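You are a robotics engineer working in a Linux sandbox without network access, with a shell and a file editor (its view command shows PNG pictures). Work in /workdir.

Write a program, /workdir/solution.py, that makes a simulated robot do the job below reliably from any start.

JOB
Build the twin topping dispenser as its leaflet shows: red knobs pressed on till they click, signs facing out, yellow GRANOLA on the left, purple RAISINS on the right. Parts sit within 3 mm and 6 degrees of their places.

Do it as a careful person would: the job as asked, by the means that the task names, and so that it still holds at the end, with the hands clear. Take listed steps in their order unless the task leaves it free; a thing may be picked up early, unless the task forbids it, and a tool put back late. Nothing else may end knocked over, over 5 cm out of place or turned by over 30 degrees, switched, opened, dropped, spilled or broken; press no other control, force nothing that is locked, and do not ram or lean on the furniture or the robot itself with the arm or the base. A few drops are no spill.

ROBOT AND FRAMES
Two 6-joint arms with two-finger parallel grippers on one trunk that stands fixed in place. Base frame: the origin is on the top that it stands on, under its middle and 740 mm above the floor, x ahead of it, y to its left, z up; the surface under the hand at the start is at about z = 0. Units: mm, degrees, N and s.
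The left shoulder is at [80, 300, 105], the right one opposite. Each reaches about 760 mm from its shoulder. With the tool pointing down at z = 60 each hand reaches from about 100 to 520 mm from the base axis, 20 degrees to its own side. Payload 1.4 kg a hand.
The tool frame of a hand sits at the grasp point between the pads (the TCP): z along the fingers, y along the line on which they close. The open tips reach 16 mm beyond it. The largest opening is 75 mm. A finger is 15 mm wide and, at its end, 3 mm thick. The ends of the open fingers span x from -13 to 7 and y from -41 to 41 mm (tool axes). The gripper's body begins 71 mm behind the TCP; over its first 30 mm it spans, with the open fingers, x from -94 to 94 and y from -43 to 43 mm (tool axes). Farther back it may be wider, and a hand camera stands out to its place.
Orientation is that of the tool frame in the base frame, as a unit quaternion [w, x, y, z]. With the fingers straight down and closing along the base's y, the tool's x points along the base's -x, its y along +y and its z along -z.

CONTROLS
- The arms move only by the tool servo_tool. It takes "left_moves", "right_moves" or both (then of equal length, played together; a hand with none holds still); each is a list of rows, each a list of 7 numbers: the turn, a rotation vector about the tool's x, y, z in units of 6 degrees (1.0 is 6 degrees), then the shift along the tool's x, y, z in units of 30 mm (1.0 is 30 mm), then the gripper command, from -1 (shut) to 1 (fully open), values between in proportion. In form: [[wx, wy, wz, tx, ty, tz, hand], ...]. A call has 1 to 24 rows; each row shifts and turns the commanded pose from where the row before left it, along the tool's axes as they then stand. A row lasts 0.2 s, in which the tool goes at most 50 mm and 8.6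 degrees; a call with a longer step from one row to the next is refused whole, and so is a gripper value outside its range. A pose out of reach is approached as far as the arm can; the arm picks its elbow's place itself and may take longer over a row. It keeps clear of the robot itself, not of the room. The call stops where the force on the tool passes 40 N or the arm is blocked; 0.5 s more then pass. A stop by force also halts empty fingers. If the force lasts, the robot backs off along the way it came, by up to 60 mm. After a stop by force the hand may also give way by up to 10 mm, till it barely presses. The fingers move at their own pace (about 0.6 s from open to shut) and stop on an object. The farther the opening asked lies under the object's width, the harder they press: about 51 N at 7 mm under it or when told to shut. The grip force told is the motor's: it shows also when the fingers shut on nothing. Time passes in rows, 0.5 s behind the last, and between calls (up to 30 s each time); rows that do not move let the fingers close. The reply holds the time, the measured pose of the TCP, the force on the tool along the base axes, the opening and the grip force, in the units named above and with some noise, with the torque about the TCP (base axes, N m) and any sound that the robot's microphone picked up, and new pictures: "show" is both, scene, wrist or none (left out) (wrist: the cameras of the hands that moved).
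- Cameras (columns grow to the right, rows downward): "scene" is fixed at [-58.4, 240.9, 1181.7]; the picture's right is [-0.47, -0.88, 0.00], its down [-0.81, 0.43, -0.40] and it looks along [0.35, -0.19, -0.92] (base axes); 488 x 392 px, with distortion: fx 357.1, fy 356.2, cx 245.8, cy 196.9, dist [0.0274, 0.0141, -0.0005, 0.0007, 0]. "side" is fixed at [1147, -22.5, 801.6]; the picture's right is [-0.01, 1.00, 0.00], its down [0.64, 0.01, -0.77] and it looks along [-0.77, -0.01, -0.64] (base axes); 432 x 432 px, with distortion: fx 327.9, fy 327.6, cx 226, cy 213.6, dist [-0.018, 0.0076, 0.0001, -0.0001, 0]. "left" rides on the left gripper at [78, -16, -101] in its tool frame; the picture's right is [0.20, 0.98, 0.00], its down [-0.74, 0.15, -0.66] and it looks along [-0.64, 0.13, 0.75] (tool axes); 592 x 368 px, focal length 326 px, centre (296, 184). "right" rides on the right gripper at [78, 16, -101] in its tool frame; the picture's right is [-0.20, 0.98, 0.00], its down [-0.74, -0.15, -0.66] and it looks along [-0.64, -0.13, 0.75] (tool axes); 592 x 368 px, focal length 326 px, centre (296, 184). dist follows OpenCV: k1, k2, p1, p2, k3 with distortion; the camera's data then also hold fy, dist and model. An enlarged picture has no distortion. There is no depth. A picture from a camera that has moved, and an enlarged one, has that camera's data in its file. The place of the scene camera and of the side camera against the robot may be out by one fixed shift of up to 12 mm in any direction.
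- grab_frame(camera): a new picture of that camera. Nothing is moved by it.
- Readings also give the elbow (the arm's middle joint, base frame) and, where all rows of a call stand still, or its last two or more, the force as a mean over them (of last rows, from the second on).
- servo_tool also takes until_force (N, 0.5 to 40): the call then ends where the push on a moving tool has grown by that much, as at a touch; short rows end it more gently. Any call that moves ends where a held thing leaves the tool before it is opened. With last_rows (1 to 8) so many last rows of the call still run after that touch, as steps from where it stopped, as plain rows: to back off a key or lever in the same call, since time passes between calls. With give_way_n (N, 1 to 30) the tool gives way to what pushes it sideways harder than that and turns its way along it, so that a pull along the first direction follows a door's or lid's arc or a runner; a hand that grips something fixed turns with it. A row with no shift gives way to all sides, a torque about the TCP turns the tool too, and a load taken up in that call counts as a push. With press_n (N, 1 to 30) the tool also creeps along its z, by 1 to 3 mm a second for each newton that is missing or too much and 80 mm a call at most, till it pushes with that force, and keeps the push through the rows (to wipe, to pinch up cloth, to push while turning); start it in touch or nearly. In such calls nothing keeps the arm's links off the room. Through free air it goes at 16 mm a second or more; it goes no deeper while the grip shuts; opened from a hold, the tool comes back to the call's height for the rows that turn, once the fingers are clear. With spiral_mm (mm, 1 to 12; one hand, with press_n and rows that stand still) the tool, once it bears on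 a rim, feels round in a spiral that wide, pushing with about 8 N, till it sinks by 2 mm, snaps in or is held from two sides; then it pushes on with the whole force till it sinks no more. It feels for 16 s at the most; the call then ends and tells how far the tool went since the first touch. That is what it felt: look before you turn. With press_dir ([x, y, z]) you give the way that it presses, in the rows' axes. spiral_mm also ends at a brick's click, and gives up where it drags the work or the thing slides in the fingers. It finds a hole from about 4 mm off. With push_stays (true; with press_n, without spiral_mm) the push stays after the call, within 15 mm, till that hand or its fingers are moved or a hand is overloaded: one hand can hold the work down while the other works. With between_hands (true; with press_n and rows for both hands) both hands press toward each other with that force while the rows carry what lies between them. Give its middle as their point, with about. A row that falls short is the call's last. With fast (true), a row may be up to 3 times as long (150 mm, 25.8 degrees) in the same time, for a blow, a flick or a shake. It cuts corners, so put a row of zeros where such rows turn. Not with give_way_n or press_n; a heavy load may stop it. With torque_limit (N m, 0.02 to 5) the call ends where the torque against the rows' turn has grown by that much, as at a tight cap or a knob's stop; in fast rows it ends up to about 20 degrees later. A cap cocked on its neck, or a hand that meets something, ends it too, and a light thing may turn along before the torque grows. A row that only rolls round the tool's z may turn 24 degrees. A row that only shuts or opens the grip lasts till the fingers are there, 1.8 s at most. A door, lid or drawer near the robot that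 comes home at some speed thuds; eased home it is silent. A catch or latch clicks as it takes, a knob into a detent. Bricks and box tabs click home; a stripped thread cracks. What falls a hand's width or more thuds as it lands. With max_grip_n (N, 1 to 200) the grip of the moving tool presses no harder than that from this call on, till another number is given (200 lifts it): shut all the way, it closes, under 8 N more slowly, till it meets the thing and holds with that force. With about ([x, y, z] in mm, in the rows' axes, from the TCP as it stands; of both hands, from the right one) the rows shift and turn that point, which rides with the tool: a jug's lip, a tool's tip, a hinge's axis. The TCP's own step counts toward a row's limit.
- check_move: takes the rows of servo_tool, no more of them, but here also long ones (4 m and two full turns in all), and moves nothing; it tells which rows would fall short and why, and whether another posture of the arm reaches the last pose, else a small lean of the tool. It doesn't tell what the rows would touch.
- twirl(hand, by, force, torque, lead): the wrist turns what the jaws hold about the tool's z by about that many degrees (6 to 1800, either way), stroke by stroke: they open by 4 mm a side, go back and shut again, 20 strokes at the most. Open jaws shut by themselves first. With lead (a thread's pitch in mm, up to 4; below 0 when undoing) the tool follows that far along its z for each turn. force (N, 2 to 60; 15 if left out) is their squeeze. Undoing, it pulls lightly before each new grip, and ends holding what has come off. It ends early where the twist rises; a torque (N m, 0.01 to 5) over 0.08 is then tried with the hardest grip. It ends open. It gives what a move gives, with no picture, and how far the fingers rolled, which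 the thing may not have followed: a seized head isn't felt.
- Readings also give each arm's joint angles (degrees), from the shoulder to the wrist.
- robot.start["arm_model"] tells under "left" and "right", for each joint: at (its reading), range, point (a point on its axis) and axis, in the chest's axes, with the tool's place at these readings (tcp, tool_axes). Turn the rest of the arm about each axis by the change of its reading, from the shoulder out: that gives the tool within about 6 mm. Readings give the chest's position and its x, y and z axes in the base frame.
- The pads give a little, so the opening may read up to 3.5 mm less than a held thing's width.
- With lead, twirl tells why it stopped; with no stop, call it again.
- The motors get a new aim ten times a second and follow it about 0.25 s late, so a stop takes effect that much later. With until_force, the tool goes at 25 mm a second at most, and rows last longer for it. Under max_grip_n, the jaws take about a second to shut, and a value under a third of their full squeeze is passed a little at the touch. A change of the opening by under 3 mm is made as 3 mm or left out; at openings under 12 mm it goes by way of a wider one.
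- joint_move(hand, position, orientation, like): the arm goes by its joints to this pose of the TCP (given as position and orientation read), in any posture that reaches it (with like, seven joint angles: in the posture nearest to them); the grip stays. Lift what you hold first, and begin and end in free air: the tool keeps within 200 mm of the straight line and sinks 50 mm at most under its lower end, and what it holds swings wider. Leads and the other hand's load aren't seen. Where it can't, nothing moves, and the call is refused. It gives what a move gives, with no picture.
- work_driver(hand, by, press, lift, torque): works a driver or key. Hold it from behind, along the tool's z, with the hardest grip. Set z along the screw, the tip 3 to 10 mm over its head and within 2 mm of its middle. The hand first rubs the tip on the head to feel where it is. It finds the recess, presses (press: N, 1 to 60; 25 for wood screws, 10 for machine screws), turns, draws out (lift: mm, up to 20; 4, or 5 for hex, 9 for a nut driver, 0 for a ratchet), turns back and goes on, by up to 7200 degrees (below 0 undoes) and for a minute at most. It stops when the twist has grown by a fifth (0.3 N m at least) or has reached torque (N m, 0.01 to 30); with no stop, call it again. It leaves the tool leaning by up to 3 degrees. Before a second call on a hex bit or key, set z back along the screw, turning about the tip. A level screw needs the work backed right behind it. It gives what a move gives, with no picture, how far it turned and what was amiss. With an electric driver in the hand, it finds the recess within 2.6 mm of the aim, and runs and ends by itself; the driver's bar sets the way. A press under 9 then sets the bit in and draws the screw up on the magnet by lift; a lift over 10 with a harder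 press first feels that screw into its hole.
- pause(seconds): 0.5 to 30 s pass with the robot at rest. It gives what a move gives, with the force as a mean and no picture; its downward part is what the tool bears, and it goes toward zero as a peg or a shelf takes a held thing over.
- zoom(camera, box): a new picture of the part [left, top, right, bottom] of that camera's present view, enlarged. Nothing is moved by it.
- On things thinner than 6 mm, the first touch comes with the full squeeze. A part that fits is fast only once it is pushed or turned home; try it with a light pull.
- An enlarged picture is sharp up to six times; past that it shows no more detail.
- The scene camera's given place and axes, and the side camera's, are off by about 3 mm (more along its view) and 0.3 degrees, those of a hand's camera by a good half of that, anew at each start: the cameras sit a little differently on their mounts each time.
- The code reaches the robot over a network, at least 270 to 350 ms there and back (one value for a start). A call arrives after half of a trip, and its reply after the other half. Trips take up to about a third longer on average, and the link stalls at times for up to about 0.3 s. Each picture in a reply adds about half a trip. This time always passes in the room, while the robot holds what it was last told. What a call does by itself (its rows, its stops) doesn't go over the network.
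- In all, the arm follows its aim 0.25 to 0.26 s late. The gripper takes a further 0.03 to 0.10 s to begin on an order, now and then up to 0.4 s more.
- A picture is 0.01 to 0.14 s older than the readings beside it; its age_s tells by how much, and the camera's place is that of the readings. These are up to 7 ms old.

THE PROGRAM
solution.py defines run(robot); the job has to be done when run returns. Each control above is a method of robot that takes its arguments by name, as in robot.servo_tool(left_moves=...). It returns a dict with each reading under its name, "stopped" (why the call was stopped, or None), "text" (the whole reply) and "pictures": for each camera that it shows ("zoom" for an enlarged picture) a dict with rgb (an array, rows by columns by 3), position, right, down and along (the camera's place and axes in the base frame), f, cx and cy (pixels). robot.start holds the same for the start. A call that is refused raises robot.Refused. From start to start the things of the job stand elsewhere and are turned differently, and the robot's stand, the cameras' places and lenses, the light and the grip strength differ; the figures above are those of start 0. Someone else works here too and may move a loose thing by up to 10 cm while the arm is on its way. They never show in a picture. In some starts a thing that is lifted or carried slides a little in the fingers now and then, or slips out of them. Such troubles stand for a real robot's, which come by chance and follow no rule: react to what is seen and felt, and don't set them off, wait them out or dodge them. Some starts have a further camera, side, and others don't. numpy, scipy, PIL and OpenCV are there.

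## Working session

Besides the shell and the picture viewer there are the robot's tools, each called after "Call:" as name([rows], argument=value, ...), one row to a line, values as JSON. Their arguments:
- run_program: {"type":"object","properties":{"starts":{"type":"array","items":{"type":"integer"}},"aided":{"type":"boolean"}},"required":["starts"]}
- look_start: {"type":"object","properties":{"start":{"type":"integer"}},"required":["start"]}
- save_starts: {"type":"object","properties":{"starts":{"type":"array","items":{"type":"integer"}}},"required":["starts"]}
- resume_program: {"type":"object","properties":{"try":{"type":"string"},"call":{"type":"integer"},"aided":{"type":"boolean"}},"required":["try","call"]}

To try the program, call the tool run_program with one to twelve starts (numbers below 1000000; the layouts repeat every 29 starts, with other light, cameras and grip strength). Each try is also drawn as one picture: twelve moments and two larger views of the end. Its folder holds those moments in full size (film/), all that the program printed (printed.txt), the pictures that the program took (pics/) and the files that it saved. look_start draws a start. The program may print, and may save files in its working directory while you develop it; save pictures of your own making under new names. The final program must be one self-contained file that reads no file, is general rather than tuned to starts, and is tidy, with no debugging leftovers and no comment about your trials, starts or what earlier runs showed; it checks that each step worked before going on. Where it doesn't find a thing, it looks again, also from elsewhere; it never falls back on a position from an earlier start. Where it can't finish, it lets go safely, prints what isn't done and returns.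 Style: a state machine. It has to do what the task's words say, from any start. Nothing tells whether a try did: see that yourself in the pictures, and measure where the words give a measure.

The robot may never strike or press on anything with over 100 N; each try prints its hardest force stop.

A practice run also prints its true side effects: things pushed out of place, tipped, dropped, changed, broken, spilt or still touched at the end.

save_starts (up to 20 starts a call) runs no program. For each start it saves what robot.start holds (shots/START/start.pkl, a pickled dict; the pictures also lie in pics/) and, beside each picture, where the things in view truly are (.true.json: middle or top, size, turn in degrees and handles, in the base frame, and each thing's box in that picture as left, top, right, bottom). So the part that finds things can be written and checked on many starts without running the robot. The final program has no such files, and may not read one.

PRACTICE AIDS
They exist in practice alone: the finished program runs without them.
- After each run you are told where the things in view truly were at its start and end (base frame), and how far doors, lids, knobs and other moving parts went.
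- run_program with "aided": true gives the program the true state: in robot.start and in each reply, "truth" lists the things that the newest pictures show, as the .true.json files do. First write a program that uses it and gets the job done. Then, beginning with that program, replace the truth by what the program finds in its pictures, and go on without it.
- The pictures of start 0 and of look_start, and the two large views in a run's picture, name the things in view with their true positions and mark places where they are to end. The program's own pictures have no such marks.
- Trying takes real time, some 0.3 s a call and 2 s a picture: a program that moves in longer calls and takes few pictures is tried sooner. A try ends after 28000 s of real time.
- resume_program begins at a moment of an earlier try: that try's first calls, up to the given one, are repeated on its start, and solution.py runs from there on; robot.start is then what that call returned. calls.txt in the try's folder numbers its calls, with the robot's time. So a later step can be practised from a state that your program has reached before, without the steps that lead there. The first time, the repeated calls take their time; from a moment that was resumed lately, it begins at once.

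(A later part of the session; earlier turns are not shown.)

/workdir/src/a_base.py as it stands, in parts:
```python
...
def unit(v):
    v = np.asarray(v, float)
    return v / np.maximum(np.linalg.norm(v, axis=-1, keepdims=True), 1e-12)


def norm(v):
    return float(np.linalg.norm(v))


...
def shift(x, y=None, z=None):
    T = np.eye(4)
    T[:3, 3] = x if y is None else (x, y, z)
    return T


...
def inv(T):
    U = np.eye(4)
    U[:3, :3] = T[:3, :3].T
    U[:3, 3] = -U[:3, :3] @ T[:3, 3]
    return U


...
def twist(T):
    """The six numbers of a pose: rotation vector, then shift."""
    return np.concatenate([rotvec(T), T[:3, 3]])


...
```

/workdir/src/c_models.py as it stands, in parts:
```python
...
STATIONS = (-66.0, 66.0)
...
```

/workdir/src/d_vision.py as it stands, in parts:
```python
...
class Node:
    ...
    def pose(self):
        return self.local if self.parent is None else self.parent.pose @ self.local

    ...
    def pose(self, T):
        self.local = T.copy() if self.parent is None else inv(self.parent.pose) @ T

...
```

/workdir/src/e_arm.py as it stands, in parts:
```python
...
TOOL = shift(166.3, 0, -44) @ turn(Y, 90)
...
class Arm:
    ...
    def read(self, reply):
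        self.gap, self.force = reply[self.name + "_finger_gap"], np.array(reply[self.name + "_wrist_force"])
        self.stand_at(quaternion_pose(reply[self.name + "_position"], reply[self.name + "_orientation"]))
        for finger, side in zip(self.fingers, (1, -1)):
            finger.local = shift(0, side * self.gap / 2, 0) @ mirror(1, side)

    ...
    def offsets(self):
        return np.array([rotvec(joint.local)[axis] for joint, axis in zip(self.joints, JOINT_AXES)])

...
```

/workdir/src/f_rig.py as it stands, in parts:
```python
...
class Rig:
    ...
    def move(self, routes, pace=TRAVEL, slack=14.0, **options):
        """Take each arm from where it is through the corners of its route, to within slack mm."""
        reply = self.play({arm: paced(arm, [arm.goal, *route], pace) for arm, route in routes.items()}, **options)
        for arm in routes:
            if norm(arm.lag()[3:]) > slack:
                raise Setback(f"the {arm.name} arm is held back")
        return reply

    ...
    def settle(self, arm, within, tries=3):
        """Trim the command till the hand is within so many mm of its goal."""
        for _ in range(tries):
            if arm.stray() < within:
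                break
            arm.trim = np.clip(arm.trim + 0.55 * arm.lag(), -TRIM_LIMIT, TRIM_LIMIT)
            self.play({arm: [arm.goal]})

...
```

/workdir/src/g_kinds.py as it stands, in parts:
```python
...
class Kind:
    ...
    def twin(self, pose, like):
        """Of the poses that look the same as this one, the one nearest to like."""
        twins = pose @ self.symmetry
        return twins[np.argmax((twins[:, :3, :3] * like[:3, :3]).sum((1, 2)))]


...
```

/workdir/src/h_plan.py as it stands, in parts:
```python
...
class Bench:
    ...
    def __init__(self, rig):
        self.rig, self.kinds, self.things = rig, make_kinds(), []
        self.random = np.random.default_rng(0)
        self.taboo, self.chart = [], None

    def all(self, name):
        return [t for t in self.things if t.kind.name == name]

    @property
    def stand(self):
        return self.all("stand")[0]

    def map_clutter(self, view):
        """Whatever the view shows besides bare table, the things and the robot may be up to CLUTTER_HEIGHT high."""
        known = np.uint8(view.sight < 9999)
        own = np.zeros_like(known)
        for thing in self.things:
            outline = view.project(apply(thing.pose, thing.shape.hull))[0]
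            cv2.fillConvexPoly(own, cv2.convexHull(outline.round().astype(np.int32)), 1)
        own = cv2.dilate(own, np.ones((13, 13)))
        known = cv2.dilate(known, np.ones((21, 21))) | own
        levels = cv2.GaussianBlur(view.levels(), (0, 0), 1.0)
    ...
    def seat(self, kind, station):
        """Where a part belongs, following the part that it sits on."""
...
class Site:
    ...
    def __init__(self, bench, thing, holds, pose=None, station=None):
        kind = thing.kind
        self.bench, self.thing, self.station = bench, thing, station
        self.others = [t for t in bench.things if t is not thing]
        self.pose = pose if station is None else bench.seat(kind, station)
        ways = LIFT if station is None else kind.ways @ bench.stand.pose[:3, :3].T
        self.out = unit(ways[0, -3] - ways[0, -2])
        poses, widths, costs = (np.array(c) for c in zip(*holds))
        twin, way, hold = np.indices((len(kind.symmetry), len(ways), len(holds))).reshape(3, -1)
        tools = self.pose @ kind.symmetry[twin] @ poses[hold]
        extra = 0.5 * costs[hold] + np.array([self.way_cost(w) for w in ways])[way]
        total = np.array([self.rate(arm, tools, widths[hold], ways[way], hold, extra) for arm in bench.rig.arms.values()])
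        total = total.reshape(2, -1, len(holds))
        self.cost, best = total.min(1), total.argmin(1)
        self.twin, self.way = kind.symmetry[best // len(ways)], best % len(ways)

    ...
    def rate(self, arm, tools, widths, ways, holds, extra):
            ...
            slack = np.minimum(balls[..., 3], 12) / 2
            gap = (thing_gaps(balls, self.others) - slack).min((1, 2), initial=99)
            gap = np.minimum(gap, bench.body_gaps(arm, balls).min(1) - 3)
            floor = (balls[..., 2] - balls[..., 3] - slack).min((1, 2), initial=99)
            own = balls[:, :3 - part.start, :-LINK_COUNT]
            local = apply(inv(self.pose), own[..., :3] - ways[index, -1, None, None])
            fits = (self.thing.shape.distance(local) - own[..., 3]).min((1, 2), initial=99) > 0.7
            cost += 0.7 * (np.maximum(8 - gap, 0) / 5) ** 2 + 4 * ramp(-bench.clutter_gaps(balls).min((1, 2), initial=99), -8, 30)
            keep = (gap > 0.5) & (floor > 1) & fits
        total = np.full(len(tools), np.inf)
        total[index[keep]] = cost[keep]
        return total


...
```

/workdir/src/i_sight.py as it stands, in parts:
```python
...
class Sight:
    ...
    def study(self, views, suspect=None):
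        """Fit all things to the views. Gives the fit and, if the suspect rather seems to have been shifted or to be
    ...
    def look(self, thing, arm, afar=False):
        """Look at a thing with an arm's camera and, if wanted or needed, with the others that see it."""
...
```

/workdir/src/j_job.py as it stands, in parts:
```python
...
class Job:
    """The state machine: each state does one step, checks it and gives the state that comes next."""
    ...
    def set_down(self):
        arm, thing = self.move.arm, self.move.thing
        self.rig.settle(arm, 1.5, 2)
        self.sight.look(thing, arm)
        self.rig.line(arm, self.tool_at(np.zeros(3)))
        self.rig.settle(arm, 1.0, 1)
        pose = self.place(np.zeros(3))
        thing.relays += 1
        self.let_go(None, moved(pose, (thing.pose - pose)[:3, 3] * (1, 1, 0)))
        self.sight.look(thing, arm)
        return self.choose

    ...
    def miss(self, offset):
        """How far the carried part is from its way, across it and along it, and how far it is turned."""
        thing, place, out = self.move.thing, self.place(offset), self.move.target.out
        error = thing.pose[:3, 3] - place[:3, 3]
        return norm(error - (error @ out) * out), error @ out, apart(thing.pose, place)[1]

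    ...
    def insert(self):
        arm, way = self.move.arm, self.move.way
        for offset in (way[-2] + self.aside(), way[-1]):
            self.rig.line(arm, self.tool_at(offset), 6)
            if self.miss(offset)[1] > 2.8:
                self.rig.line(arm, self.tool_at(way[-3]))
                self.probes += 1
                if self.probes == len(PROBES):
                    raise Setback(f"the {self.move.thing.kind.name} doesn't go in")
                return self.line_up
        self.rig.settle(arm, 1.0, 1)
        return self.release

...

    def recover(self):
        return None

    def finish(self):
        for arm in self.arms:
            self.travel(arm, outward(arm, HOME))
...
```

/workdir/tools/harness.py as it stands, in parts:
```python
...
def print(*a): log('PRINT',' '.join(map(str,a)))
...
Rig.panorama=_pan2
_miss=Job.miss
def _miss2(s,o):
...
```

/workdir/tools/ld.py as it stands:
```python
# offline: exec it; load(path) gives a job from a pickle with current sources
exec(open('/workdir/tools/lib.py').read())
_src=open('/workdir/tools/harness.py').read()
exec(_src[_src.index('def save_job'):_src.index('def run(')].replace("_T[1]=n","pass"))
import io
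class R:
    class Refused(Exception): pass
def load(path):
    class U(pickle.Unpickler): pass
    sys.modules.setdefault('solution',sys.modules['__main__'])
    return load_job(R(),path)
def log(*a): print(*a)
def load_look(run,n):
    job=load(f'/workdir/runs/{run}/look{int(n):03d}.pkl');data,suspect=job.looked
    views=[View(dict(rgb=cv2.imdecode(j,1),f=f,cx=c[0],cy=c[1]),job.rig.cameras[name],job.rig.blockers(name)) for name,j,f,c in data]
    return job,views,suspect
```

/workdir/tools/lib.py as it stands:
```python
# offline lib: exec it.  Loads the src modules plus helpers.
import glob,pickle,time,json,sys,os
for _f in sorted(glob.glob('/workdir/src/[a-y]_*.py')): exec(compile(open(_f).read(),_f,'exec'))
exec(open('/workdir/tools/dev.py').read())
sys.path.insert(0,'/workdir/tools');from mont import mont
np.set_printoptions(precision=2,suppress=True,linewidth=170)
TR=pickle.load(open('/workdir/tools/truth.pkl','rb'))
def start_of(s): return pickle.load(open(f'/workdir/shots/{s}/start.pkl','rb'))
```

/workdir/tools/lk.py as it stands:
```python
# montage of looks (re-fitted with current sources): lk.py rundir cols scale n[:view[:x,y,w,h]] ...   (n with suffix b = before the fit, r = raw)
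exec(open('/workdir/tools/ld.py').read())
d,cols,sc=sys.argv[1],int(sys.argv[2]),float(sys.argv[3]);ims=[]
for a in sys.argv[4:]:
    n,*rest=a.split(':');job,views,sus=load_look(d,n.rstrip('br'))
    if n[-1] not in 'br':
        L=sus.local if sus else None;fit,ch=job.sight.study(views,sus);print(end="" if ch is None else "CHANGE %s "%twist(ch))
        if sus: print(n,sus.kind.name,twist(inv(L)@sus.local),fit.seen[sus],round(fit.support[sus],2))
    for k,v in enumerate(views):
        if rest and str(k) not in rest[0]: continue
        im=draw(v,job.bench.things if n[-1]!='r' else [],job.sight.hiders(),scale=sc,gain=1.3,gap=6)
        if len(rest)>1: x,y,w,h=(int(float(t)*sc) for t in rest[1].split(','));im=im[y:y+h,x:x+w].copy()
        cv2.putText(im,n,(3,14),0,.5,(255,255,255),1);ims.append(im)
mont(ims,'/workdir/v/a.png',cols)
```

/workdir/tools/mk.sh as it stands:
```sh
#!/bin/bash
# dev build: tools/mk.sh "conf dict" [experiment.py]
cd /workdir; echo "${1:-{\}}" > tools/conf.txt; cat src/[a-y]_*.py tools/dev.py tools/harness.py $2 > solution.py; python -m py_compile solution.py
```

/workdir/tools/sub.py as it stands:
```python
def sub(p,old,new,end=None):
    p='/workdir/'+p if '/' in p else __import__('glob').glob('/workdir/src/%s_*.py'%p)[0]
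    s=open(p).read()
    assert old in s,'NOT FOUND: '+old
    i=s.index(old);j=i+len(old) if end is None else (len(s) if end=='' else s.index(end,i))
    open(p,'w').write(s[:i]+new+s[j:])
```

```bash
cd /workdir; cat > /tmp/e.py <<'E'
exec(open('/workdir/tools/sub.py').read())
sub('h','''        self.out = unit(ways[0, -3] - ways[0, -2])
''','''        self.out = unit(ways[0, -3] - ways[0, -2])
        self.lenience = 3.0 * (np.arange(len(holds)) == 0) * thing.carried
''')
sub('h','''            keep = (gap > 0.5) & (floor > 1) & fits''','''            lenience = self.lenience[holds[index]]
            keep = (gap + lenience > 0.5) & (floor + lenience > 1) & (fits | (lenience > 0))''')
sub('g','''    @property
    def middle(self):''','''    @property
    def carried(self):
        return self.parent is not None and self.station is None

    @property
    def middle(self):''')
sub('j','''            if self.miss(offset)[1] > 2.8:''','''            self.rig.settle(arm, 1.2, 1)
            if self.miss(offset)[1] > 1.8:
                self.sight.look(self.move.thing, arm, afar=True)
            if self.miss(offset)[1] > 2.8:''')
sub('j','''        self.rig.settle(arm, 1.0, 1)
        return self.release''','''        return self.release''')
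sub('j','''    def recover(self):
        return None
''','''    def recover(self):
        if isinstance(self.trouble, Lost) and not self.trouble.thing.parent and not any(arm.load for arm in self.arms):
            return self.survey
        return None
''')
sub('tools/harness.py','''_miss=Job.miss''','''_truth={}
def tru(t):
    c=[(norm(T[:2,3]-t.pose[:2,3]),k,T,raw) for k,T,raw in _truth.values() if k==t.kind.name]
    if not c: return None
    d,k,T,raw=min(c,key=lambda c:c[0]);return T,raw
_miss=Job.miss''')
E
python /tmp/e.py; python - <<'E'
import pickle
T=pickle.load(open('/workdir/tools/truth.pkl','rb'))
print(T[0][:3])
E
tools/mk.sh "dict(stop='knob')"
```

```text
[{'name': 'dispenser stand', 'centre': [334.0, 2.0, 54.0], 'size': [260.0, 156.0, 108.0], 'yaw': -93.0, 'tilt': 0, 'foot_top_z': [0.0, 108.0], 'box': [0, 0, 15, 22]}, {'name': 'catch pan', 'centre': [353.0, 309.0, 11.0], 'size': [80.0, 125.0, 22.0], 'yaw': -80.0, 'tilt': 0, 'foot_top_z': [0.0, 22.0], 'box': [265, 0, 418, 110]}, {'name': 'black chute', 'centre': [279.0, 196.0, 19.0], 'size': [57.0, 57.0, 38.0], 'yaw': -69.0, 'tilt': 0, 'foot_top_z': [0.0, 38.0]}]
```

Call:
run_program(starts=[0,3,5,6,7])

```text
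start 0: the program ran to its end; ended at 322 s after 187 calls; force stops 0; side effects: none; picture: runs/017_start0/film.png
truly, at the start (base frame, mm): dispenser stand middle [334.0, 2.0, 54.0], turned -93.0 degrees; catch pan middle [353.0, 309.0, 11.0], turned -80.0 degrees; black chute middle [279.0, 196.0, 19.0], turned -69.0 degrees; wheel housing middle [104.0, 75.0, 20.0], turned 23.0 degrees; paddle wheel middle [492.0, 72.0, 21.0], turned -90.0 degrees; clear hopper middle [575.0, 398.0, 53.0], turned -156.0 degrees; granola sign middle [458.0, -7.0, 22.0], turned -102.0 degrees; hopper cover middle [485.0, 195.0, 16.0], turned -90.0 degrees; catch pan middle [406.0, -384.0, 11.0], turned -153.0 degrees; black chute middle [239.0, -218.0, 19.0], turned 164.0 degrees; wheel housing middle [323.0, -189.0, 20.0], turned 87.0 degrees; paddle wheel middle [480.0, -104.0, 21.0], turned -87.0 degrees; clear hopper middle [620.0, -384.0, 53.0], turned 120.0 degrees; raisins sign middle [509.0, -19.0, 22.0], turned -102.0 degrees; hopper cover middle [485.0, -215.0, 16.0], turned -90.0 degrees; red knob middle [138.0, 177.0, 15.0], turned 55.0 degrees
truly, at the end (base frame, mm): dispenser stand middle [334.0, 2.0, 54.0], turned -93.0 degrees; catch pan middle [311.0, 68.0, 21.0], turned -93.0 degrees; black chute middle [337.0, 67.0, 76.0], turned -59.0 degrees; wheel housing middle [104.0, 75.0, 20.0], turned 23.0 degrees; paddle wheel middle [492.0, 72.0, 21.0], turned -90.0 degrees; clear hopper middle [575.0, 398.0, 53.0], turned -156.0 degrees; granola sign middle [458.0, -7.0, 22.0], turned -102.0 degrees; hopper cover middle [485.0, 195.0, 16.0], turned -90.0 degrees; catch pan middle [304.0, -62.0, 21.0], turned -93.0 degrees; black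 chute middle [239.0, -218.0, 19.0], turned 164.0 degrees; wheel housing middle [323.0, -189.0, 20.0], turned 87.0 degrees; paddle wheel middle [480.0, -104.0, 21.0], turned -87.0 degrees; clear hopper middle [620.0, -384.0, 53.0], turned 120.0 degrees; raisins sign middle [509.0, -19.0, 22.0], turned -102.0 degrees; hopper cover middle [485.0, -215.0, 16.0], turned -90.0 degrees; red knob middle [138.0, 177.0, 15.0], turned 55.0 degrees
placed 3 cpu 25 calls 186

start 3: the program ran to its end; ended at 167 s after 92 calls; force stops 0; side effects: none; picture: runs/017_start3/film.png
truly, at the start (base frame, mm): dispenser stand middle [233.0, 67.0, 54.0], turned -177.0 degrees; catch pan middle [385.0, 440.0, 11.0], turned 174.0 degrees; black chute middle [185.0, 254.0, 19.0], turned 143.0 degrees; wheel housing middle [377.0, 317.0, 20.0], turned -92.0 degrees; paddle wheel middle [466.0, 188.0, 21.0], turned -81.0 degrees; clear hopper middle [555.0, 510.0, 53.0], turned -149.0 degrees; granola sign middle [437.0, 72.0, 22.0], turned -67.0 degrees; hopper cover middle [485.0, 295.0, 16.0], turned -90.0 degrees; catch pan middle [326.0, -196.0, 11.0], turned -105.0 degrees; black chute middle [277.0, -83.0, 19.0], turned 52.0 degrees; wheel housing middle [178.0, -160.0, 20.0], turned -173.0 degrees; paddle wheel middle [482.0, -14.0, 21.0], turned -85.0 degrees; clear hopper middle [455.0, -343.0, 53.0], turned -122.0 degrees; raisins sign middle [484.0, 93.0, 22.0], turned -67.0 degrees; hopper cover middle [485.0, -115.0, 16.0], turned -90.0 degrees; red knob middle [203.0, 373.0, 15.0], turned 22.0 degrees
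truly, at the end (base frame, mm): dispenser stand middle [233.0, 67.0, 54.0], turned -177.0 degrees; catch pan middle [385.0, 440.0, 11.0], turned 174.0 degrees; black chute middle [185.0, 254.0, 19.0], turned 143.0 degrees; wheel housing middle [377.0, 317.0, 20.0], turned -92.0 degrees; paddle wheel middle [466.0, 188.0, 21.0], turned -81.0 degrees; clear hopper middle [555.0, 510.0, 53.0], turned -149.0 degrees; granola sign middle [437.0, 72.0, 22.0], turned -67.0 degrees; hopper cover middle [485.0, 295.0, 16.0], turned -90.0 degrees; catch pan middle [296.0, 98.0, 21.0], turned -177.0 degrees; black chute middle [277.0, -83.0, 19.0], turned 52.0 degrees; wheel housing middle [178.0, -160.0, 20.0], turned -173.0 degrees; paddle wheel middle [482.0, -14.0, 21.0], turned -85.0 degrees; clear hopper middle [455.0, -343.0, 53.0], turned -122.0 degrees; raisins sign middle [484.0, 93.0, 22.0], turned -67.0 degrees; hopper cover middle [485.0, -115.0, 16.0], turned -90.0 degrees; red knob middle [203.0, 373.0, 15.0], turned 22.0 degrees
placed 1 cpu 19 calls 92

start 5: the program ran to its end; ended at 170 s after 82 calls; force stops 0; side effects: td tray1 is still touched; picture: runs/017_start5/film.png
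truly, at the start (base frame, mm): dispenser stand middle [302.0, -46.0, 54.0], turned -89.0 degrees; catch pan middle [231.0, 361.0, 11.0], turned -84.0 degrees; black chute middle [34.0, 157.0, 19.0], turned -93.0 degrees; wheel housing middle [243.0, 142.0, 20.0], turned 11.0 degrees; paddle wheel middle [458.0, 101.0, 21.0], turned -106.0 degrees; clear hopper middle [559.0, 331.0, 53.0], turned 17.0 degrees; granola sign middle [447.0, 7.0, 22.0], turned -105.0 degrees; hopper cover middle [390.0, 213.0, 16.0], turned -23.0 degrees; catch pan middle [189.0, -403.0, 11.0], turned 99.0 degrees; black chute middle [481.0, -242.0, 19.0], turned 91.0 degrees; wheel housing middle [218.0, -238.0, 20.0], turned -110.0 degrees; paddle wheel middle [480.0, -172.0, 21.0], turned -89.0 degrees; clear hopper middle [435.0, -366.0, 53.0], turned 78.0 degrees; raisins sign middle [497.0, -7.0, 22.0], turned -105.0 degrees; hopper cover middle [620.0, -419.0, 16.0], turned 64.0 degrees; red knob middle [93.0, -5.0, 15.0], turned -3.0 degrees
truly, at the end (base frame, mm): dispenser stand middle [299.0, -29.0, 54.0], turned -87.0 degrees; catch pan middle [231.0, 361.0, 11.0], turned -84.0 degrees; black chute middle [34.0, 157.0, 19.0], turned -93.0 degrees; wheel housing middle [243.0, 142.0, 20.0], turned 11.0 degrees; paddle wheel middle [458.0, 101.0, 21.0], turned -106.0 degrees; clear hopper middle [559.0, 331.0, 53.0], turned 17.0 degrees; granola sign middle [447.0, 7.0, 22.0], turned -105.0 degrees; hopper cover middle [390.0, 213.0, 16.0], turned -23.0 degrees; catch pan middle [343.0, -197.0, 65.0], turned 94.0 degrees; black chute middle [481.0, -242.0, 19.0], turned 91.0 degrees; wheel housing middle [218.0, -238.0, 20.0], turned -110.0 degrees; paddle wheel middle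 [480.0, -172.0, 21.0], turned -89.0 degrees; clear hopper middle [435.0, -366.0, 53.0], turned 78.0 degrees; raisins sign middle [497.0, -7.0, 22.0], turned -105.0 degrees; hopper cover middle [620.0, -419.0, 16.0], turned 64.0 degrees; red knob middle [93.0, -5.0, 15.0], turned -3.0 degrees
placed 0 cpu 24 calls 82

start 6: the program ran to its end; ended at 249 s after 127 calls; force stops 0; side effects: none; picture: runs/017_start6/film.png
truly, at the start (base frame, mm): dispenser stand middle [327.0, -163.0, 54.0], turned -80.0 degrees; catch pan middle [363.0, 225.0, 11.0], turned 91.0 degrees; black chute middle [265.0, 91.0, 19.0], turned 5.0 degrees; wheel housing middle [170.0, 207.0, 20.0], turned 67.0 degrees; paddle wheel middle [379.0, 71.0, 21.0], turned -127.0 degrees; clear hopper middle [525.0, 263.0, 53.0], turned 82.0 degrees; granola sign middle [467.0, -124.0, 22.0], turned -91.0 degrees; hopper cover middle [492.0, 92.0, 16.0], turned -88.0 degrees; catch pan middle [289.0, -399.0, 11.0], turned 22.0 degrees; black chute middle [179.0, -140.0, 19.0], turned -93.0 degrees; wheel housing middle [106.0, -436.0, 20.0], turned 34.0 degrees; paddle wheel middle [493.0, -215.0, 21.0], turned -94.0 degrees; clear hopper middle [522.0, -556.0, 53.0], turned -101.0 degrees; raisins sign middle [519.0, -124.0, 22.0], turned -91.0 degrees; hopper cover middle [481.0, -420.0, 16.0], turned -157.0 degrees; red knob middle [142.0, -54.0, 15.0], turned -71.0 degrees
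truly, at the end (base frame, mm): dispenser stand middle [327.0, -163.0, 54.0], turned -80.0 degrees; catch pan middle [363.0, 225.0, 11.0], turned 91.0 degrees; black chute middle [265.0, 91.0, 19.0], turned 5.0 degrees; wheel housing middle [170.0, 207.0, 20.0], turned 67.0 degrees; paddle wheel middle [379.0, 71.0, 21.0], turned -127.0 degrees; clear hopper middle [525.0, 263.0, 53.0], turned 82.0 degrees; granola sign middle [467.0, -124.0, 22.0], turned -91.0 degrees; hopper cover middle [492.0, 92.0, 16.0], turned -88.0 degrees; catch pan middle [289.0, -104.0, 21.0], turned -80.0 degrees; black chute middle [179.0, -140.0, 19.0], turned -93.0 degrees; wheel housing middle [106.0, -436.0, 20.0], turned 34.0 degrees; paddle wheel middle [493.0, -215.0, 21.0], turned -94.0 degrees; clear hopper middle [522.0, -556.0, 53.0], turned -101.0 degrees; raisins sign middle [519.0, -124.0, 22.0], turned -91.0 degrees; hopper cover middle [481.0, -420.0, 16.0], turned -157.0 degrees; red knob middle [142.0, -54.0, 15.0], turned -71.0 degrees
placed 1 cpu 26 calls 127

start 7: the program ran to its end; ended at 179 s after 100 calls; force stops 0; side effects: td tray0 is still touched; picture: runs/017_start7/film.png
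truly, at the start (base frame, mm): dispenser stand middle [267.0, -58.0, 54.0], turned -83.0 degrees; catch pan middle [256.0, 312.0, 11.0], turned -17.0 degrees; black chute middle [144.0, 128.0, 19.0], turned 179.0 degrees; wheel housing middle [33.0, 122.0, 20.0], turned 98.0 degrees; paddle wheel middle [450.0, 14.0, 21.0], turned -109.0 degrees; clear hopper middle [517.0, 269.0, 53.0], turned -74.0 degrees; granola sign middle [403.0, -77.0, 22.0], turned -95.0 degrees; hopper cover middle [334.0, 157.0, 16.0], turned -90.0 degrees; catch pan middle [358.0, -515.0, 11.0], turned -90.0 degrees; black chute middle [2.0, -167.0, 19.0], turned 93.0 degrees; wheel housing middle [203.0, -276.0, 20.0], turned 152.0 degrees; paddle wheel middle [447.0, -166.0, 21.0], turned -91.0 degrees; clear hopper middle [550.0, -401.0, 53.0], turned -112.0 degrees; raisins sign middle [455.0, -82.0, 22.0], turned -95.0 degrees; hopper cover middle [448.0, -260.0, 16.0], turned -90.0 degrees; red knob middle [66.0, -74.0, 15.0], turned 25.0 degrees
truly, at the end (base frame, mm): dispenser stand middle [267.0, -58.0, 54.0], turned -83.0 degrees; catch pan middle [232.0, 8.0, 38.0], turned -82.0 degrees; black chute middle [144.0, 128.0, 19.0], turned 179.0 degrees; wheel housing middle [33.0, 122.0, 20.0], turned 98.0 degrees; paddle wheel middle [450.0, 14.0, 21.0], turned -109.0 degrees; clear hopper middle [517.0, 269.0, 53.0], turned -74.0 degrees; granola sign middle [403.0, -77.0, 22.0], turned -95.0 degrees; hopper cover middle [334.0, 157.0, 16.0], turned -90.0 degrees; catch pan middle [358.0, -515.0, 11.0], turned -90.0 degrees; black chute middle [2.0, -167.0, 19.0], turned 93.0 degrees; wheel housing middle [203.0, -276.0, 20.0], turned 152.0 degrees; paddle wheel middle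 [447.0, -166.0, 21.0], turned -91.0 degrees; clear hopper middle [550.0, -401.0, 53.0], turned -112.0 degrees; raisins sign middle [455.0, -82.0, 22.0], turned -95.0 degrees; hopper cover middle [448.0, -260.0, 16.0], turned -90.0 degrees; red knob middle [66.0, -74.0, 15.0], turned 25.0 degrees
placed 0 cpu 19 calls 100
```

```bash
cd /workdir; for s in 0 3 5 6 7; do echo "--- $s"; grep -v "   mv" runs/017_start$s/log.txt | tail -n 14 | cut -c1-150 | sed 's/  */ /g'; done
```

```text
--- 0
 311.2 c178 == insert chute right st 0 cost 1.5 w 57 [ 0.0 0.0 62.0] [ 0.0 0.0 16.0] cpu 24
 314.6 c179 miss [ 0.0 0.0 23.0] [ 0.5 -0.7 0.1]
 314.6 c179 miss [ 0.0 0.0 23.0] [ 0.5 -0.7 0.1]
 316.0 c180 miss [ 0.0 0.0 16.0] [ 0.6 -0.8 0.1]
 316.0 c180 miss [ 0.0 0.0 16.0] [ 0.6 -0.8 0.1]
 316.0 c180 == release chute right st 0 cost 1.5 w 57 [ 0.0 0.0 62.0] [ 0.0 0.0 16.0] cpu 24
 319.5 c185 look28 ri+le+si 0.3s d [ 0.1 -0.1 0.3 -0.5 -0.6 -0.1] *268/0.67 sta 996/0.60
 319.5 c185 PRINT chute 0: 0.8 mm, 0.3 degrees
 319.5 c185 == choose cpu 25
 319.5 c186 PRINT choose: check_move was refused: NaN is not a number from -50 to 50
 319.5 c186 == recover chute left st 1 cost 1.6 w 57 [ 0.0 0.0 62.0] [ 0.0 0.0 16.0] cpu 25
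 319.5 c186 END pan 0 [ 1.5 -1.9 -0.1] 0.4
 319.5 c186 END pan 1 [-1.1 -3.0 0.7] 0.5
 319.5 c186 END chute 0 [ 0.7 -0.3 -0.1] 0.3
--- 3
 157.0 c84 look12 le+si+sc 0.2s d [-0.0 -0.0 -0.1 0.1 -0.1 0.0] *95/0.59 sta 1193/0.64
 157.0 c84 miss [ 0.0 -7.0 10.0] [0.4 1.0 0.2]
 157.0 c84 == insert pan left st 0 cost 1.1 w 27 [ 0.0 -92.0 18.0] [0.0 0.0 0.0] cpu 18
 160.2 c85 miss [ 0.0 -7.0 1.0] [0.9 0.7 0.3]
 160.2 c85 miss [ 0.0 -7.0 1.0] [0.9 0.7 0.3]
 162.7 c87 miss [0.0 0.0 0.0] [5.6 0.3 0.8]
 162.7 c87 miss [0.0 0.0 0.0] [5.6 0.3 0.8]
 162.7 c87 == release pan left st 0 cost 1.1 w 27 [ 0.0 -92.0 18.0] [0.0 0.0 0.0] cpu 18
 165.8 c92 look13 le+si+sc 0.2s d [ 1.1 0.1 0.0 -0.3 0.4 -1.7] *125/0.47 sta 1292/0.64
 165.8 c92 PRINT pan 0: 1.8 mm, 1.1 degrees
 165.8 c92 == choose cpu 18
 165.8 c92 PRINT choose: no hand can bring the pan
 165.8 c92 == recover pan left st 1 cost inf w 27 [ 0.0 -92.0 18.0] [0.0 0.0 0.0] cpu 18
 165.8 c92 END pan 0 [-0.3 0.4 -1.7] 1.1
--- 5
 132.2 c60 == grasp pan right st 0 cost 4.1 w 27 [-120.0 -20.0 40.0] [0.0 0.0 0.0] cpu 22
 139.1 c65 CHANGE [ 1.7 1.2 1.1 -1.2 -2.1 -2.8]
 139.1 c65 look9 ri 0.1s d [-2.3 0.1 -0.2 0.1 -0.8 -2.5] *106/0.41 
 139.1 c67 look10 ri+si+sc 0.2s d [ 0.2 -0.4 0.6 -0.6 -0.4 0.5] *304/0.61 
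 139.1 c67 == carry pan right st 0 cost 4.1 w 27 [-120.0 -20.0 40.0] [0.0 0.0 0.0] cpu 23
 157.3 c73 CHANGE [-7.9 0.7 0.5 -0.9 -2.0 -6.8]
 157.3 c73 look11 ri 0.1s d [ 0.1 -0.1 -0.0 0.2 0.1 0.0] *105/0.39 hop 401/0.27
 157.3 c75 look12 ri+le+si 0.2s d [ 0.4 0.2 -0.2 0.3 -0.1 0.3] *302/0.55 hop 987/0.29
 161.5 c76 == line_up pan right st 0 cost 1.0 w 27 [-120.0 -20.0 40.0] [0.0 0.0 0.0] cpu 23
 163.9 c81 look13 ri+le+si 0.3s d [ 0.1 -0.3 -0.0 0.0 0.3 0.1] *274/0.50 sta 460/0.44 hop 872/0.31
 163.9 c81 miss [-120.0 -20.0 40.0] [ 0.4 -1.4 0.5]
 163.9 c81 == line_up pan right st 0 cost 1.0 w 27 [-120.0 -20.0 40.0] [0.0 0.0 0.0] cpu 24
 169.7 c82 PRINT line_up: the right arm is held back
 169.7 c82 == recover pan right st 0 cost 1.0 w 27 [-120.0 -20.0 40.0] [0.0 0.0 0.0] cpu 24
--- 6
 235.4 c118 miss [ 0.0 -7.0 10.0] [0.6 0.4 0.3]
 235.4 c118 == insert pan left st 0 cost 0.9 w 27 [-120.0 -20.0 40.0] [0.0 0.0 0.0] cpu 24
 240.5 c120 miss [ 0.0 -7.0 1.0] [1.7 0.2 0.2]
 240.5 c120 miss [ 0.0 -7.0 1.0] [1.7 0.2 0.2]
 243.1 c122 miss [0.0 0.0 0.0] [4.3 0.6 0.4]
 243.1 c122 miss [0.0 0.0 0.0] [4.3 0.6 0.4]
 243.1 c122 == release pan left st 0 cost 0.9 w 27 [-120.0 -20.0 40.0] [0.0 0.0 0.0] cpu 24
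 246.7 c127 CHANGE [ 0.5 -0.2 -1.2 2.3 -2.8 0.8]
 246.7 c127 look18 le+ri+sc 0.3s d [-0.0 0.2 0.3 -0.6 -2.2 -0.3] *263/0.52 sta 921/0.55
 246.7 c127 PRINT pan 0: 4.8 mm, 1.0 degrees
 246.7 c127 == choose cpu 25
 246.7 c127 PRINT choose: no hand can bring the pan
 246.7 c127 == recover pan left st 1 cost inf w 27 [ 0.0 -92.0 18.0] [0.0 0.0 0.0] cpu 26
 246.7 c127 END pan 0 [ 1.6 -4.5 0.5] 1.0
--- 7
 162.3 c80 look13 le+sc 0.1s d [ 0.1 0.1 0.0 -0.0 0.1 0.1] *160/0.51 sta 704/0.53
 162.3 c80 miss [ 0.0 -7.0 10.0] [ 2.3 -0.5 0.1]
 166.5 c85 look14 le+sc 0.1s d [ 0.1 0.0 0.1 -0.0 0.1 0.1] *161/0.50 sta 690/0.51
 166.5 c85 miss [ 0.0 -7.0 10.0] [1.9 1.2 0.9]
 170.7 c90 look15 le+sc 0.1s d [0.1 0.1 0.0 0.0 0.0 0.1] *160/0.52 sta 702/0.52
 170.7 c90 miss [ 0.0 -7.0 10.0] [2.2 0.6 0.2]
 173.9 c94 look16 le+sc 0.1s d [ 0.1 0.1 0.0 -0.0 -0.0 0.1] *157/0.52 sta 712/0.54
 173.9 c94 miss [ 0.0 -7.0 10.0] [3.3 0.5 0.4]
 176.1 c97 look17 le+sc 0.1s d [ 0.1 0.0 0.0 -0.0 0.0 0.1] *159/0.53 sta 712/0.53
 176.1 c97 miss [ 0.0 -7.0 10.0] [2.9 0.1 0.2]
 178.3 c100 look18 le+sc 0.2s d [-0.0 0.0 -0.0 0.1 -0.1 -0.0] *158/0.53 sta 696/0.53
 178.3 c100 miss [ 0.0 -7.0 10.0] [2.4 0.0 0.3]
 178.3 c100 PRINT line_up: the pan doesn't come into line
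 178.3 c100 == recover pan left st 0 cost 1.0 w 27 [120.0 -20.0 18.0] [0.0 0.0 0.0] cpu 19
```

```bash
cd /workdir; sed -n '/== line_up/,$p' runs/017_start7/log.txt | grep -v look | tail -32 | cut -c1-150 | sed 's/  */ /g'; tail -8 runs/017_start5/log.txt| sed 's/  */ /g'; python tools/lk.py 017_start5 3 1 13
```

```text
 143.9 c63 == line_up pan left st 0 cost 1.0 w 27 [120.0 -20.0 18.0] [0.0 0.0 0.0] cpu 17
 149.7 c64 mv l n19 lag [-0.4 -0.1 -0.0 -0.4 -0.6 2.1] F [-0.8 -1.8 0.9] gap 27.0
 149.7 c66 CHANGE [-10.6 1.4 -1.7 1.4 -3.8 -11.5]
 149.7 c66 miss [ 0.0 -7.0 18.0] [ 4.8 -12.5 10.8]
 153.4 c67 mv l n8 lag [ 0.1 -0.4 -0.1 -0.4 -0.8 2.0] F [ 1.0 -0.2 -0.8] gap 27.0
 153.4 c69 miss [ 0.0 -7.0 18.0] [ 4.6 -2.2 0.4]
 155.6 c70 mv l n1 lag [-0.1 -0.3 0.0 0.1 -0.3 1.4] F [-0.3 1.0 -0.6] gap 27.0
 155.6 c72 miss [ 0.0 -7.0 18.0] [ 3.1 -1.6 0.2]
 157.7 c73 mv l n1 lag [-0.2 -0.0 -0.1 -0.9 -0.0 1.6] F [-0.4 -0.4 -1.3] gap 27.0
 157.7 c75 miss [ 0.0 -7.0 18.0] [ 3.0 -1.6 0.3]
 157.7 c75 == line_up pan left st 0 cost 1.0 w 27 [120.0 -20.0 18.0] [0.0 0.0 0.0] cpu 17
 160.3 c76 mv l n3 lag [-0.1 -0.3 -0.2 -0.4 -1.0 1.2] F [ 0.6 0.6 -0.1] gap 27.0
 161.3 c77 mv l n1 lag [-0.2 0.0 0.3 0.5 0.3 0.3] F [ 0.1 0.8 -0.3] gap 27.0
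 162.3 c78 mv l n1 lag [ 0.1 0.0 -0.1 -0.9 0.6 0.4] F [-0.4 -1.4 0.5] gap 27.0
 162.3 c80 miss [ 0.0 -7.0 10.0] [ 2.3 -0.5 0.1]
 164.5 c81 mv l n1 lag [-0.2 -0.3 0.0 0.1 -0.0 1.4] F [ 0.3 3.0 -2.2] gap 27.0
 165.5 c82 mv l n1 lag [-0.3 -0.1 0.2 0.9 -0.3 0.2] F [-0.9 -2.0 -0.7] gap 27.0
 166.5 c83 mv l n1 lag [ 0.7 0.2 -0.4 -1.2 1.2 -1.0] F [-0.7 -5.1 -0.1] gap 27.0
 166.5 c85 miss [ 0.0 -7.0 10.0] [1.9 1.2 0.9]
 168.7 c86 mv l n1 lag [ 0.4 0.2 -0.2 -0.9 0.6 -0.4] F [ 0.0 0.1 -0.5] gap 27.0
 169.7 c87 mv l n1 lag [ 0.0 0.1 0.2 0.8 0.6 -0.3] F [ 1.7 2.8 -0.9] gap 27.0
 170.7 c88 mv l n1 lag [-0.0 0.1 0.0 -0.8 -0.2 -0.2] F [-0.3 -0.1 -0.3] gap 27.0
 170.7 c90 miss [ 0.0 -7.0 10.0] [2.2 0.6 0.2]
 172.9 c91 mv l n1 lag [-0.1 -0.2 -0.2 -1.2 -0.7 0.1] F [ 0.8 4.1 -1.2] gap 27.0
 173.9 c92 mv l n1 lag [ 0.2 0.1 -0.1 -0.0 0.6 -0.3] F [ 0.6 -0.2 -0.5] gap 27.0
 173.9 c94 miss [ 0.0 -7.0 10.0] [3.3 0.5 0.4]
 176.1 c95 mv l n1 lag [ 0.0 0.0 0.0 -0.3 0.0 0.1] F [-0.1 -2.1 -0.5] gap 27.0
 176.1 c97 miss [ 0.0 -7.0 10.0] [2.9 0.1 0.2]
 178.3 c98 mv l n1 lag [-0.2 0.1 0.3 0.3 0.5 0.6] F [ 0.3 -1.0 0.3] gap 27.0
 178.3 c100 miss [ 0.0 -7.0 10.0] [2.4 0.0 0.3]
 178.3 c100 PRINT line_up: the pan doesn't come into line
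 178.3 c100 == recover pan left st 0 cost 1.0 w 27 [120.0 -20.0 18.0] [0.0 0.0 0.0] cpu 19
 162.8 c77 mv r n2 lag [ 0.2 0.0 -0.2 -1.9 -0.3 2.6] F [-0.8 -0.9 -0.8] gap 26.9
 163.9 c78 mv r n1 lag [ 0.1 -0.2 0.2 1.2 0.1 1.5] F [-2.4 -1.1 -2.4] gap 26.9
 163.9 c81 look13 ri+le+si 0.3s d [ 0.1 -0.3 -0.0 0.0 0.3 0.1] *274/0.50 sta 460/0.44 hop 872/0.31
 163.9 c81 miss [-120.0 -20.0 40.0] [ 0.4 -1.4 0.5]
 163.9 c81 == line_up pan right st 0 cost 1.0 w 27 [-120.0 -20.0 40.0] [0.0 0.0 0.0] cpu 24
 169.7 c82 mv r n16 lag [ 16.1 1.4 -2.5 -11.2 74.9 -6.9] F [ 5.1 -12.9 0.1] gap 27.3
 169.7 c82 PRINT line_up: the right arm is held back
 169.7 c82 == recover pan right st 0 cost 1.0 w 27 [-120.0 -20.0 40.0] [0.0 0.0 0.0] cpu 24
13 pan [-0.01 -0.26  0.02  0.    0.15  0.01] 274 0.48
```

View /workdir/v/a.png

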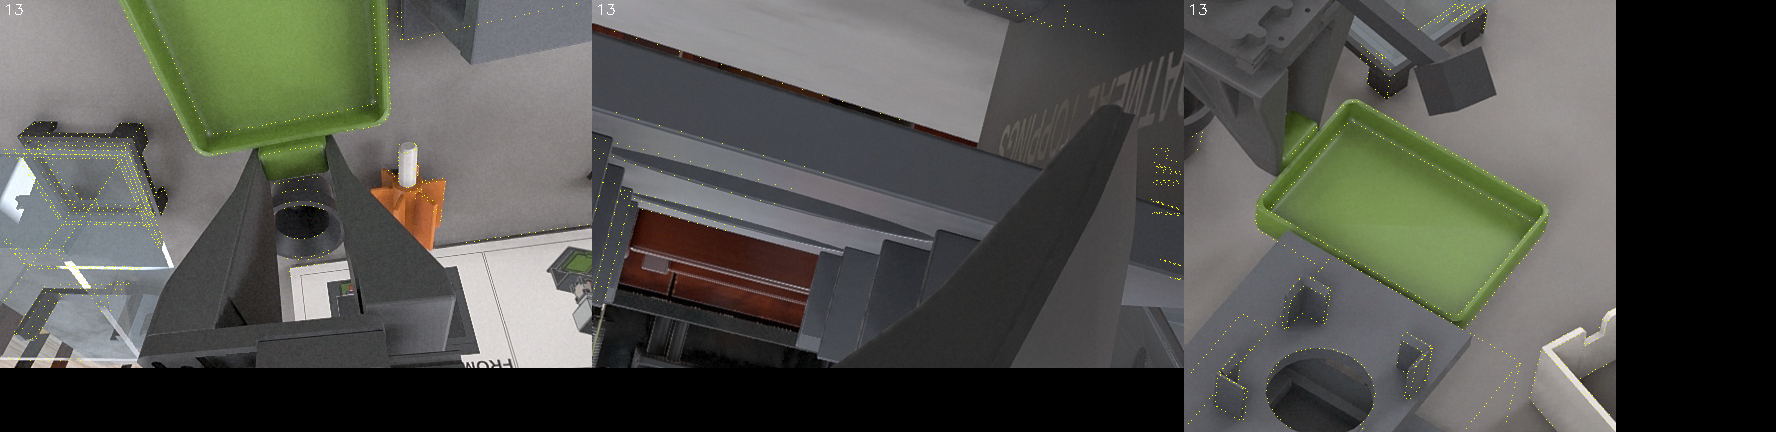

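```bash
cd /workdir; cat tools/t6.py; head -20 runs/017_start5/log.txt | grep -v mv | cut -c1-200; python tools/t6.py runs/017_start5/pano.pkl
```

```text
import sys;A=sys.argv[1:]
__name__='x';exec(open('/workdir/tools/t3.py').read())
def layout_of(f): return int(f.split('start')[1].split('/')[0])%29
def test(f,show=False):
    d=pickle.load(open(f,'rb'));r=R();r.start=d['start'];rig=Rig(r)
    for h,a in rig.arms.items(): a.stand_at(a.reading_at(d['q'][h]))
    b=Bench(rig);S=Sight(b);v=View(unpng(d['pic']),rig.cameras['scene'],rig.blockers('scene'))
    t0=time.time();log={}
    class Spy(Sight):
        def rate(s,view,kind,score,pose):
            r=Sight.rate(s,view,kind,score,pose);log.setdefault(kind.name,[]).append((r[0],score,*r[1][:2,3]));return r
    S=Spy(b);S.find(v);t1=time.time();fit=S.fit([v]);fit.accept()
    tr=truth_poses(TR[layout_of(f)]);off=np.median([min((t.pose[:3,3]-T[:3,3] for t in b.all(k)),key=norm) for k,T in tr if b.all(k)],axis=0)
    bad=[]
    for k,T in tr:
        e=[(norm(t.pose[:3,3]-off-T[:3,3]),apart(t.kind.twin(t.pose,T),T)[1]) for t in b.all(k)]
        e=min(e) if e else (999,0)
        if e[0]>7 or (e[1]>9 and not(k in SIGNS and e[1]>170)): bad.append('%s %.0f/%.0f'%(k,*e))
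    print(layout_of(f),f.split('/')[1],'t %.1f'%(t1-t0),'off',off[:2].round(),'missing',S.missing(),'bad',bad,'leaf',[(t.pose[:2,3].round(),round(yaw_of(t.pose))) for t in b.all('leaflet')])
    if show:
        for name,x in log.items(): print('  ',name,' '.join('%.2f,%.2f(%d,%d)'%r for r in sorted(x)[::-1][:4]))
        cv2.imwrite('v/a.png',draw(v,b.things,gain=1.3,gap=3))
if A[0].endswith('pkl'): test(A[0],True)
else:
    for f in sorted(glob.glob('runs/*/pano.pkl')):
        if layout_of(f) in eval(A[0]) and (len(A)<2 or f.split('/')[1]>=A[1]): test(f)
   0.0 c0 == wake cpu 1
   9.2 c2 == survey cpu 1
   9.2 c13 == calibrate cpu 11
 104.2 c38 == choose cpu 13
 104.2 c40 == approach pan right st 0  cost 3.7 w 27 [-120.0  -20.0   40.0] [0.0 0.0 0.0] cpu 16
 111.0 c42   look1 ri 0.1s d [-0.0  0.0  0.0 -0.0 -0.0  0.0] *4/0.06 
 111.0 c44   look2 ri+sc+si 0.3s d [-0.0  0.0  0.5 -0.0 -0.3 -0.0] *293/0.40 
5 017_start5 t 6.9 off [-10.   2.] missing [] bad ['stand 1/179'] leaf [(array([546., -58.]), -86)]
   leaflet 0.96,0.63(545,-58) 0.95,0.59(545,50) 0.73,0.46(720,-31) 0.67,0.42(734,17)
   stand 0.85,0.53(292,-44) 0.57,0.40(205,-844) 0.55,0.38(737,-584) 0.53,0.35(396,-25)
   pan 1.17,0.67(175,-398) 1.15,0.68(228,360) 0.60,0.40(181,-418) 0.18,0.26(621,-415)
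   wheel 1.40,0.70(479,-168) 1.36,0.67(456,99) 0.70,0.37(333,-600) 0.68,0.37(611,-582)
   knob 1.44,0.84(83,-4) 1.44,0.84(83,-4) 1.43,0.85(150,-18) 0.84,0.45(692,-722)
   granola 1.34,0.63(436,9) 1.19,0.54(434,1) 0.72,0.46(587,-570) 0.67,0.44(613,-575)
   raisins 1.42,0.64(486,-4) 1.41,0.63(486,-3) 0.31,0.38(197,-259) 0.29,0.37(308,623)
   rack 0.89,0.50(461,4) 0.89,0.50(461,4)
   housing 1.35,0.64(209,-235) 1.31,0.63(231,142) 0.79,0.54(420,528) 0.74,0.48(420,493)
   cover 1.47,0.77(609,-411) 1.35,0.75(378,215) 1.17,0.47(609,-411) 0.87,0.42(415,-399)
   chute 1.04,0.48(471,-237) 1.00,0.49(23,156) 0.59,0.35(425,432) 0.58,0.34(67,-218)
   hopper 1.00,0.58(544,335) 0.94,0.55(422,-360) 0.43,0.32(411,-419) 0.42,0.30(411,-418)
```

View /workdir/v/a.png

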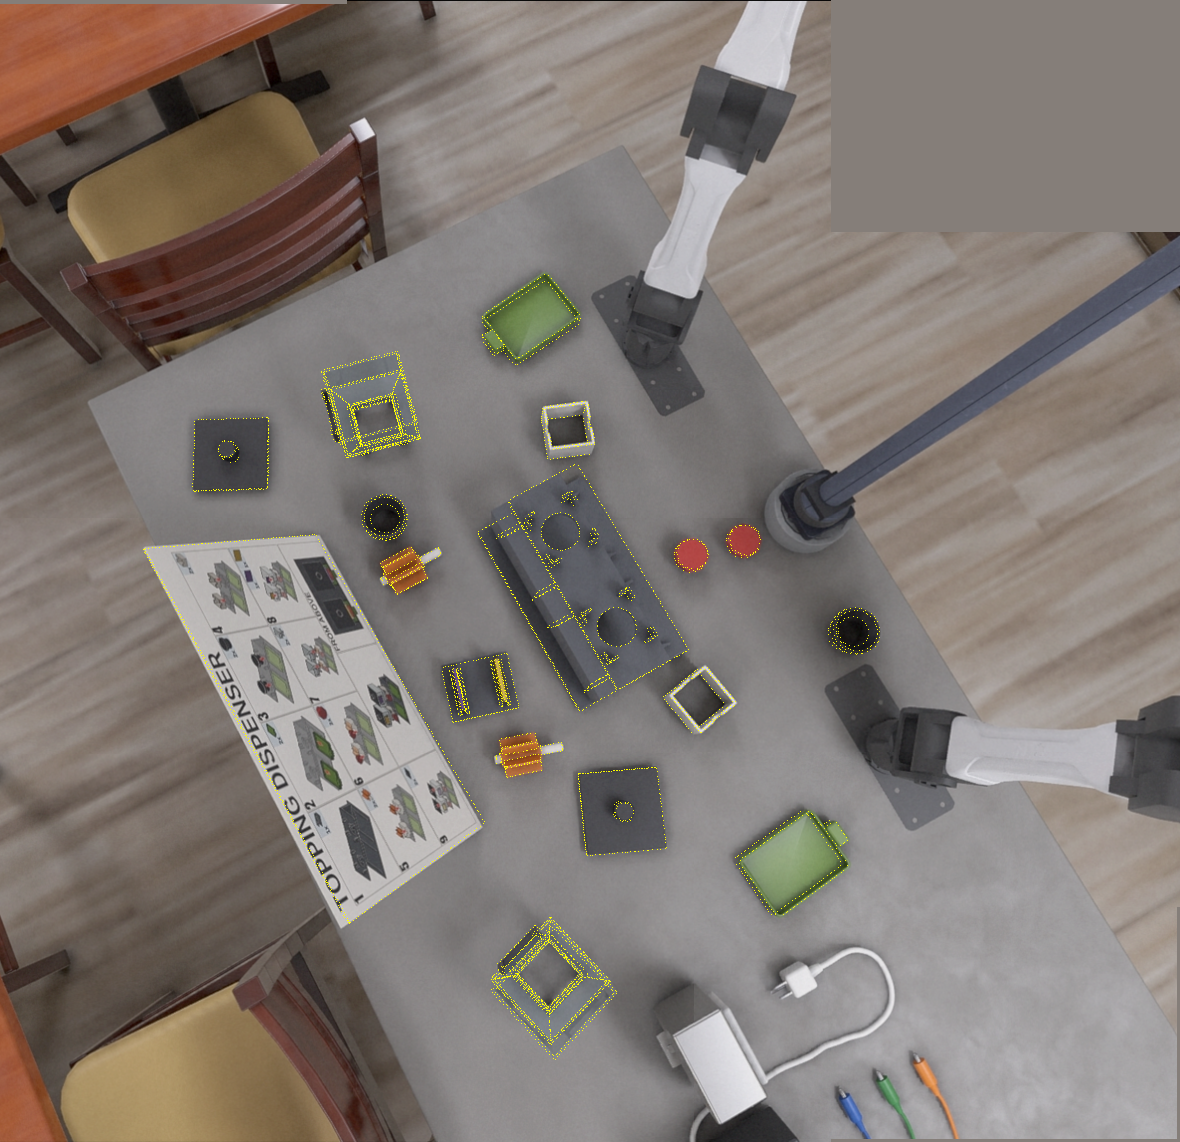

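```bash
cd /workdir; cat > tools/t9.py <<'E'
exec(open('/workdir/tools/ld.py').read())
for n in sys.argv[2:]:
    job,views,sus=load_look(sys.argv[1],n);arm=job.move.arm;st=job.bench.stand
    rel=lambda:twist(inv(st.pose@shift(STATIONS[job.station],0,0)@sus.kind.seat)@sus.kind.twin(sus.pose,job.bench.seat(sus.kind,job.station)))
    a=rel();h=arm.hand.local;o=arm.offsets();s0=st.pose
    fit,ch=job.sight.study(views,sus)
    print(n,'q',arm.q.round(1),'rel',a.round(1),rel().round(1),'wob',twist(inv(TOOL)@arm.hand.local).round(1),'stand',twist(inv(s0)@st.pose).round(1)[2:5])
E
python tools/t9.py 017_start7 10 11 12 13 14 15 16 17 18; python tools/lk.py 017_start7 2 1.5 17
```

```text
10 q [-91.9  13.2 114.8  52.   28.2  80.1] rel [-0.5 -0.   0.  -3.5 -6.6 15.5] [-0.3 -0.1  0.3 -4.2 -5.  15.8] wob [-0.1  0.1 -0.2  0.3 -0.3  1. ] stand [0.1 0.  0. ]
11 q [-92.3  13.3 114.7  52.2  28.2  80.1] rel [-0.3  0.1 -0.  -3.4 -6.9 16.3] [-0.   0.2 -0.  -3.1 -7.  16.4] wob [-0.1  0.1 -0.2  0.2  0.1  1.1] stand [0. 0. 0.]
12 q [-92.1  13.4 114.5  52.2  28.1  80.3] rel [-0.1  0.2  0.1 -2.8 -6.  16.4] [ 0.   0.3 -0.  -2.9 -7.1 16.4] wob [-0.2  0.1 -0.1 -0.6 -0.2  0.7] stand [-0.   0.   0.1]
13 q [-91.9  13.7 115.8  50.   28.1  80.4] rel [-0.1 -0.2  0.  -2.2 -6.2  9.5] [ 0.1 -0.1 -0.  -2.3 -6.4  9.6] wob [-0.2  0.1 -0.  -0.8 -0.4  0.5] stand [ 0.   0.1 -0. ]
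14 q [-91.8  13.3 115.9  49.6  28.2  80.2] rel [ 0.1 -0.8  0.2 -1.2 -6.1 11.1] [ 0.2 -0.8  0.2 -1.5 -5.8 11.2] wob [-0.2  0.1 -0.  -0.6 -0.4  0.6] stand [0. 0. 0.]
15 q [-91.8  13.4 115.7  50.2  27.9  80.6] rel [-0.1 -0.1 -0.1 -2.4 -6.2 10.5] [ 0.1 -0.1 -0.1 -2.1 -6.5 10.6] wob [-0.3  0.1 -0.1 -0.8 -0.2  0.5] stand [0.  0.1 0. ]
16 q [-91.8  13.4 115.8  50.1  27.8  80.3] rel [-0.  -0.3  0.1 -2.4 -6.7 10.3] [ 0.  -0.2  0.3 -3.  -5.6 10.4] wob [-0.2  0.1 -0.2  0.2 -0.4  0.8] stand [ 0.  0. -0.]
17 q [-91.9  13.4 115.9  50.   27.8  80.6] rel [ 0.   0.  -0.1 -2.4 -6.5 10.1] [ 0.2  0.   0.1 -2.7 -6.1 10.1] wob [-0.1  0.1 -0.2  0.3 -0.5  0.9] stand [-0.  0. -0.]
18 q [-92.1  13.4 115.9  50.   27.7  80.7] rel [ 0.1  0.1 -0.2 -2.2 -7.1 10.1] [ 0.2  0.2 -0.2 -2.4 -7.1 10.1] wob [-0.1  0.2 -0.3  0.4 -0.5  1. ] stand [-0.  0.  0.]
17 pan [ 0.09  0.02  0.04 -0.02  0.04  0.06] 159 0.53
```

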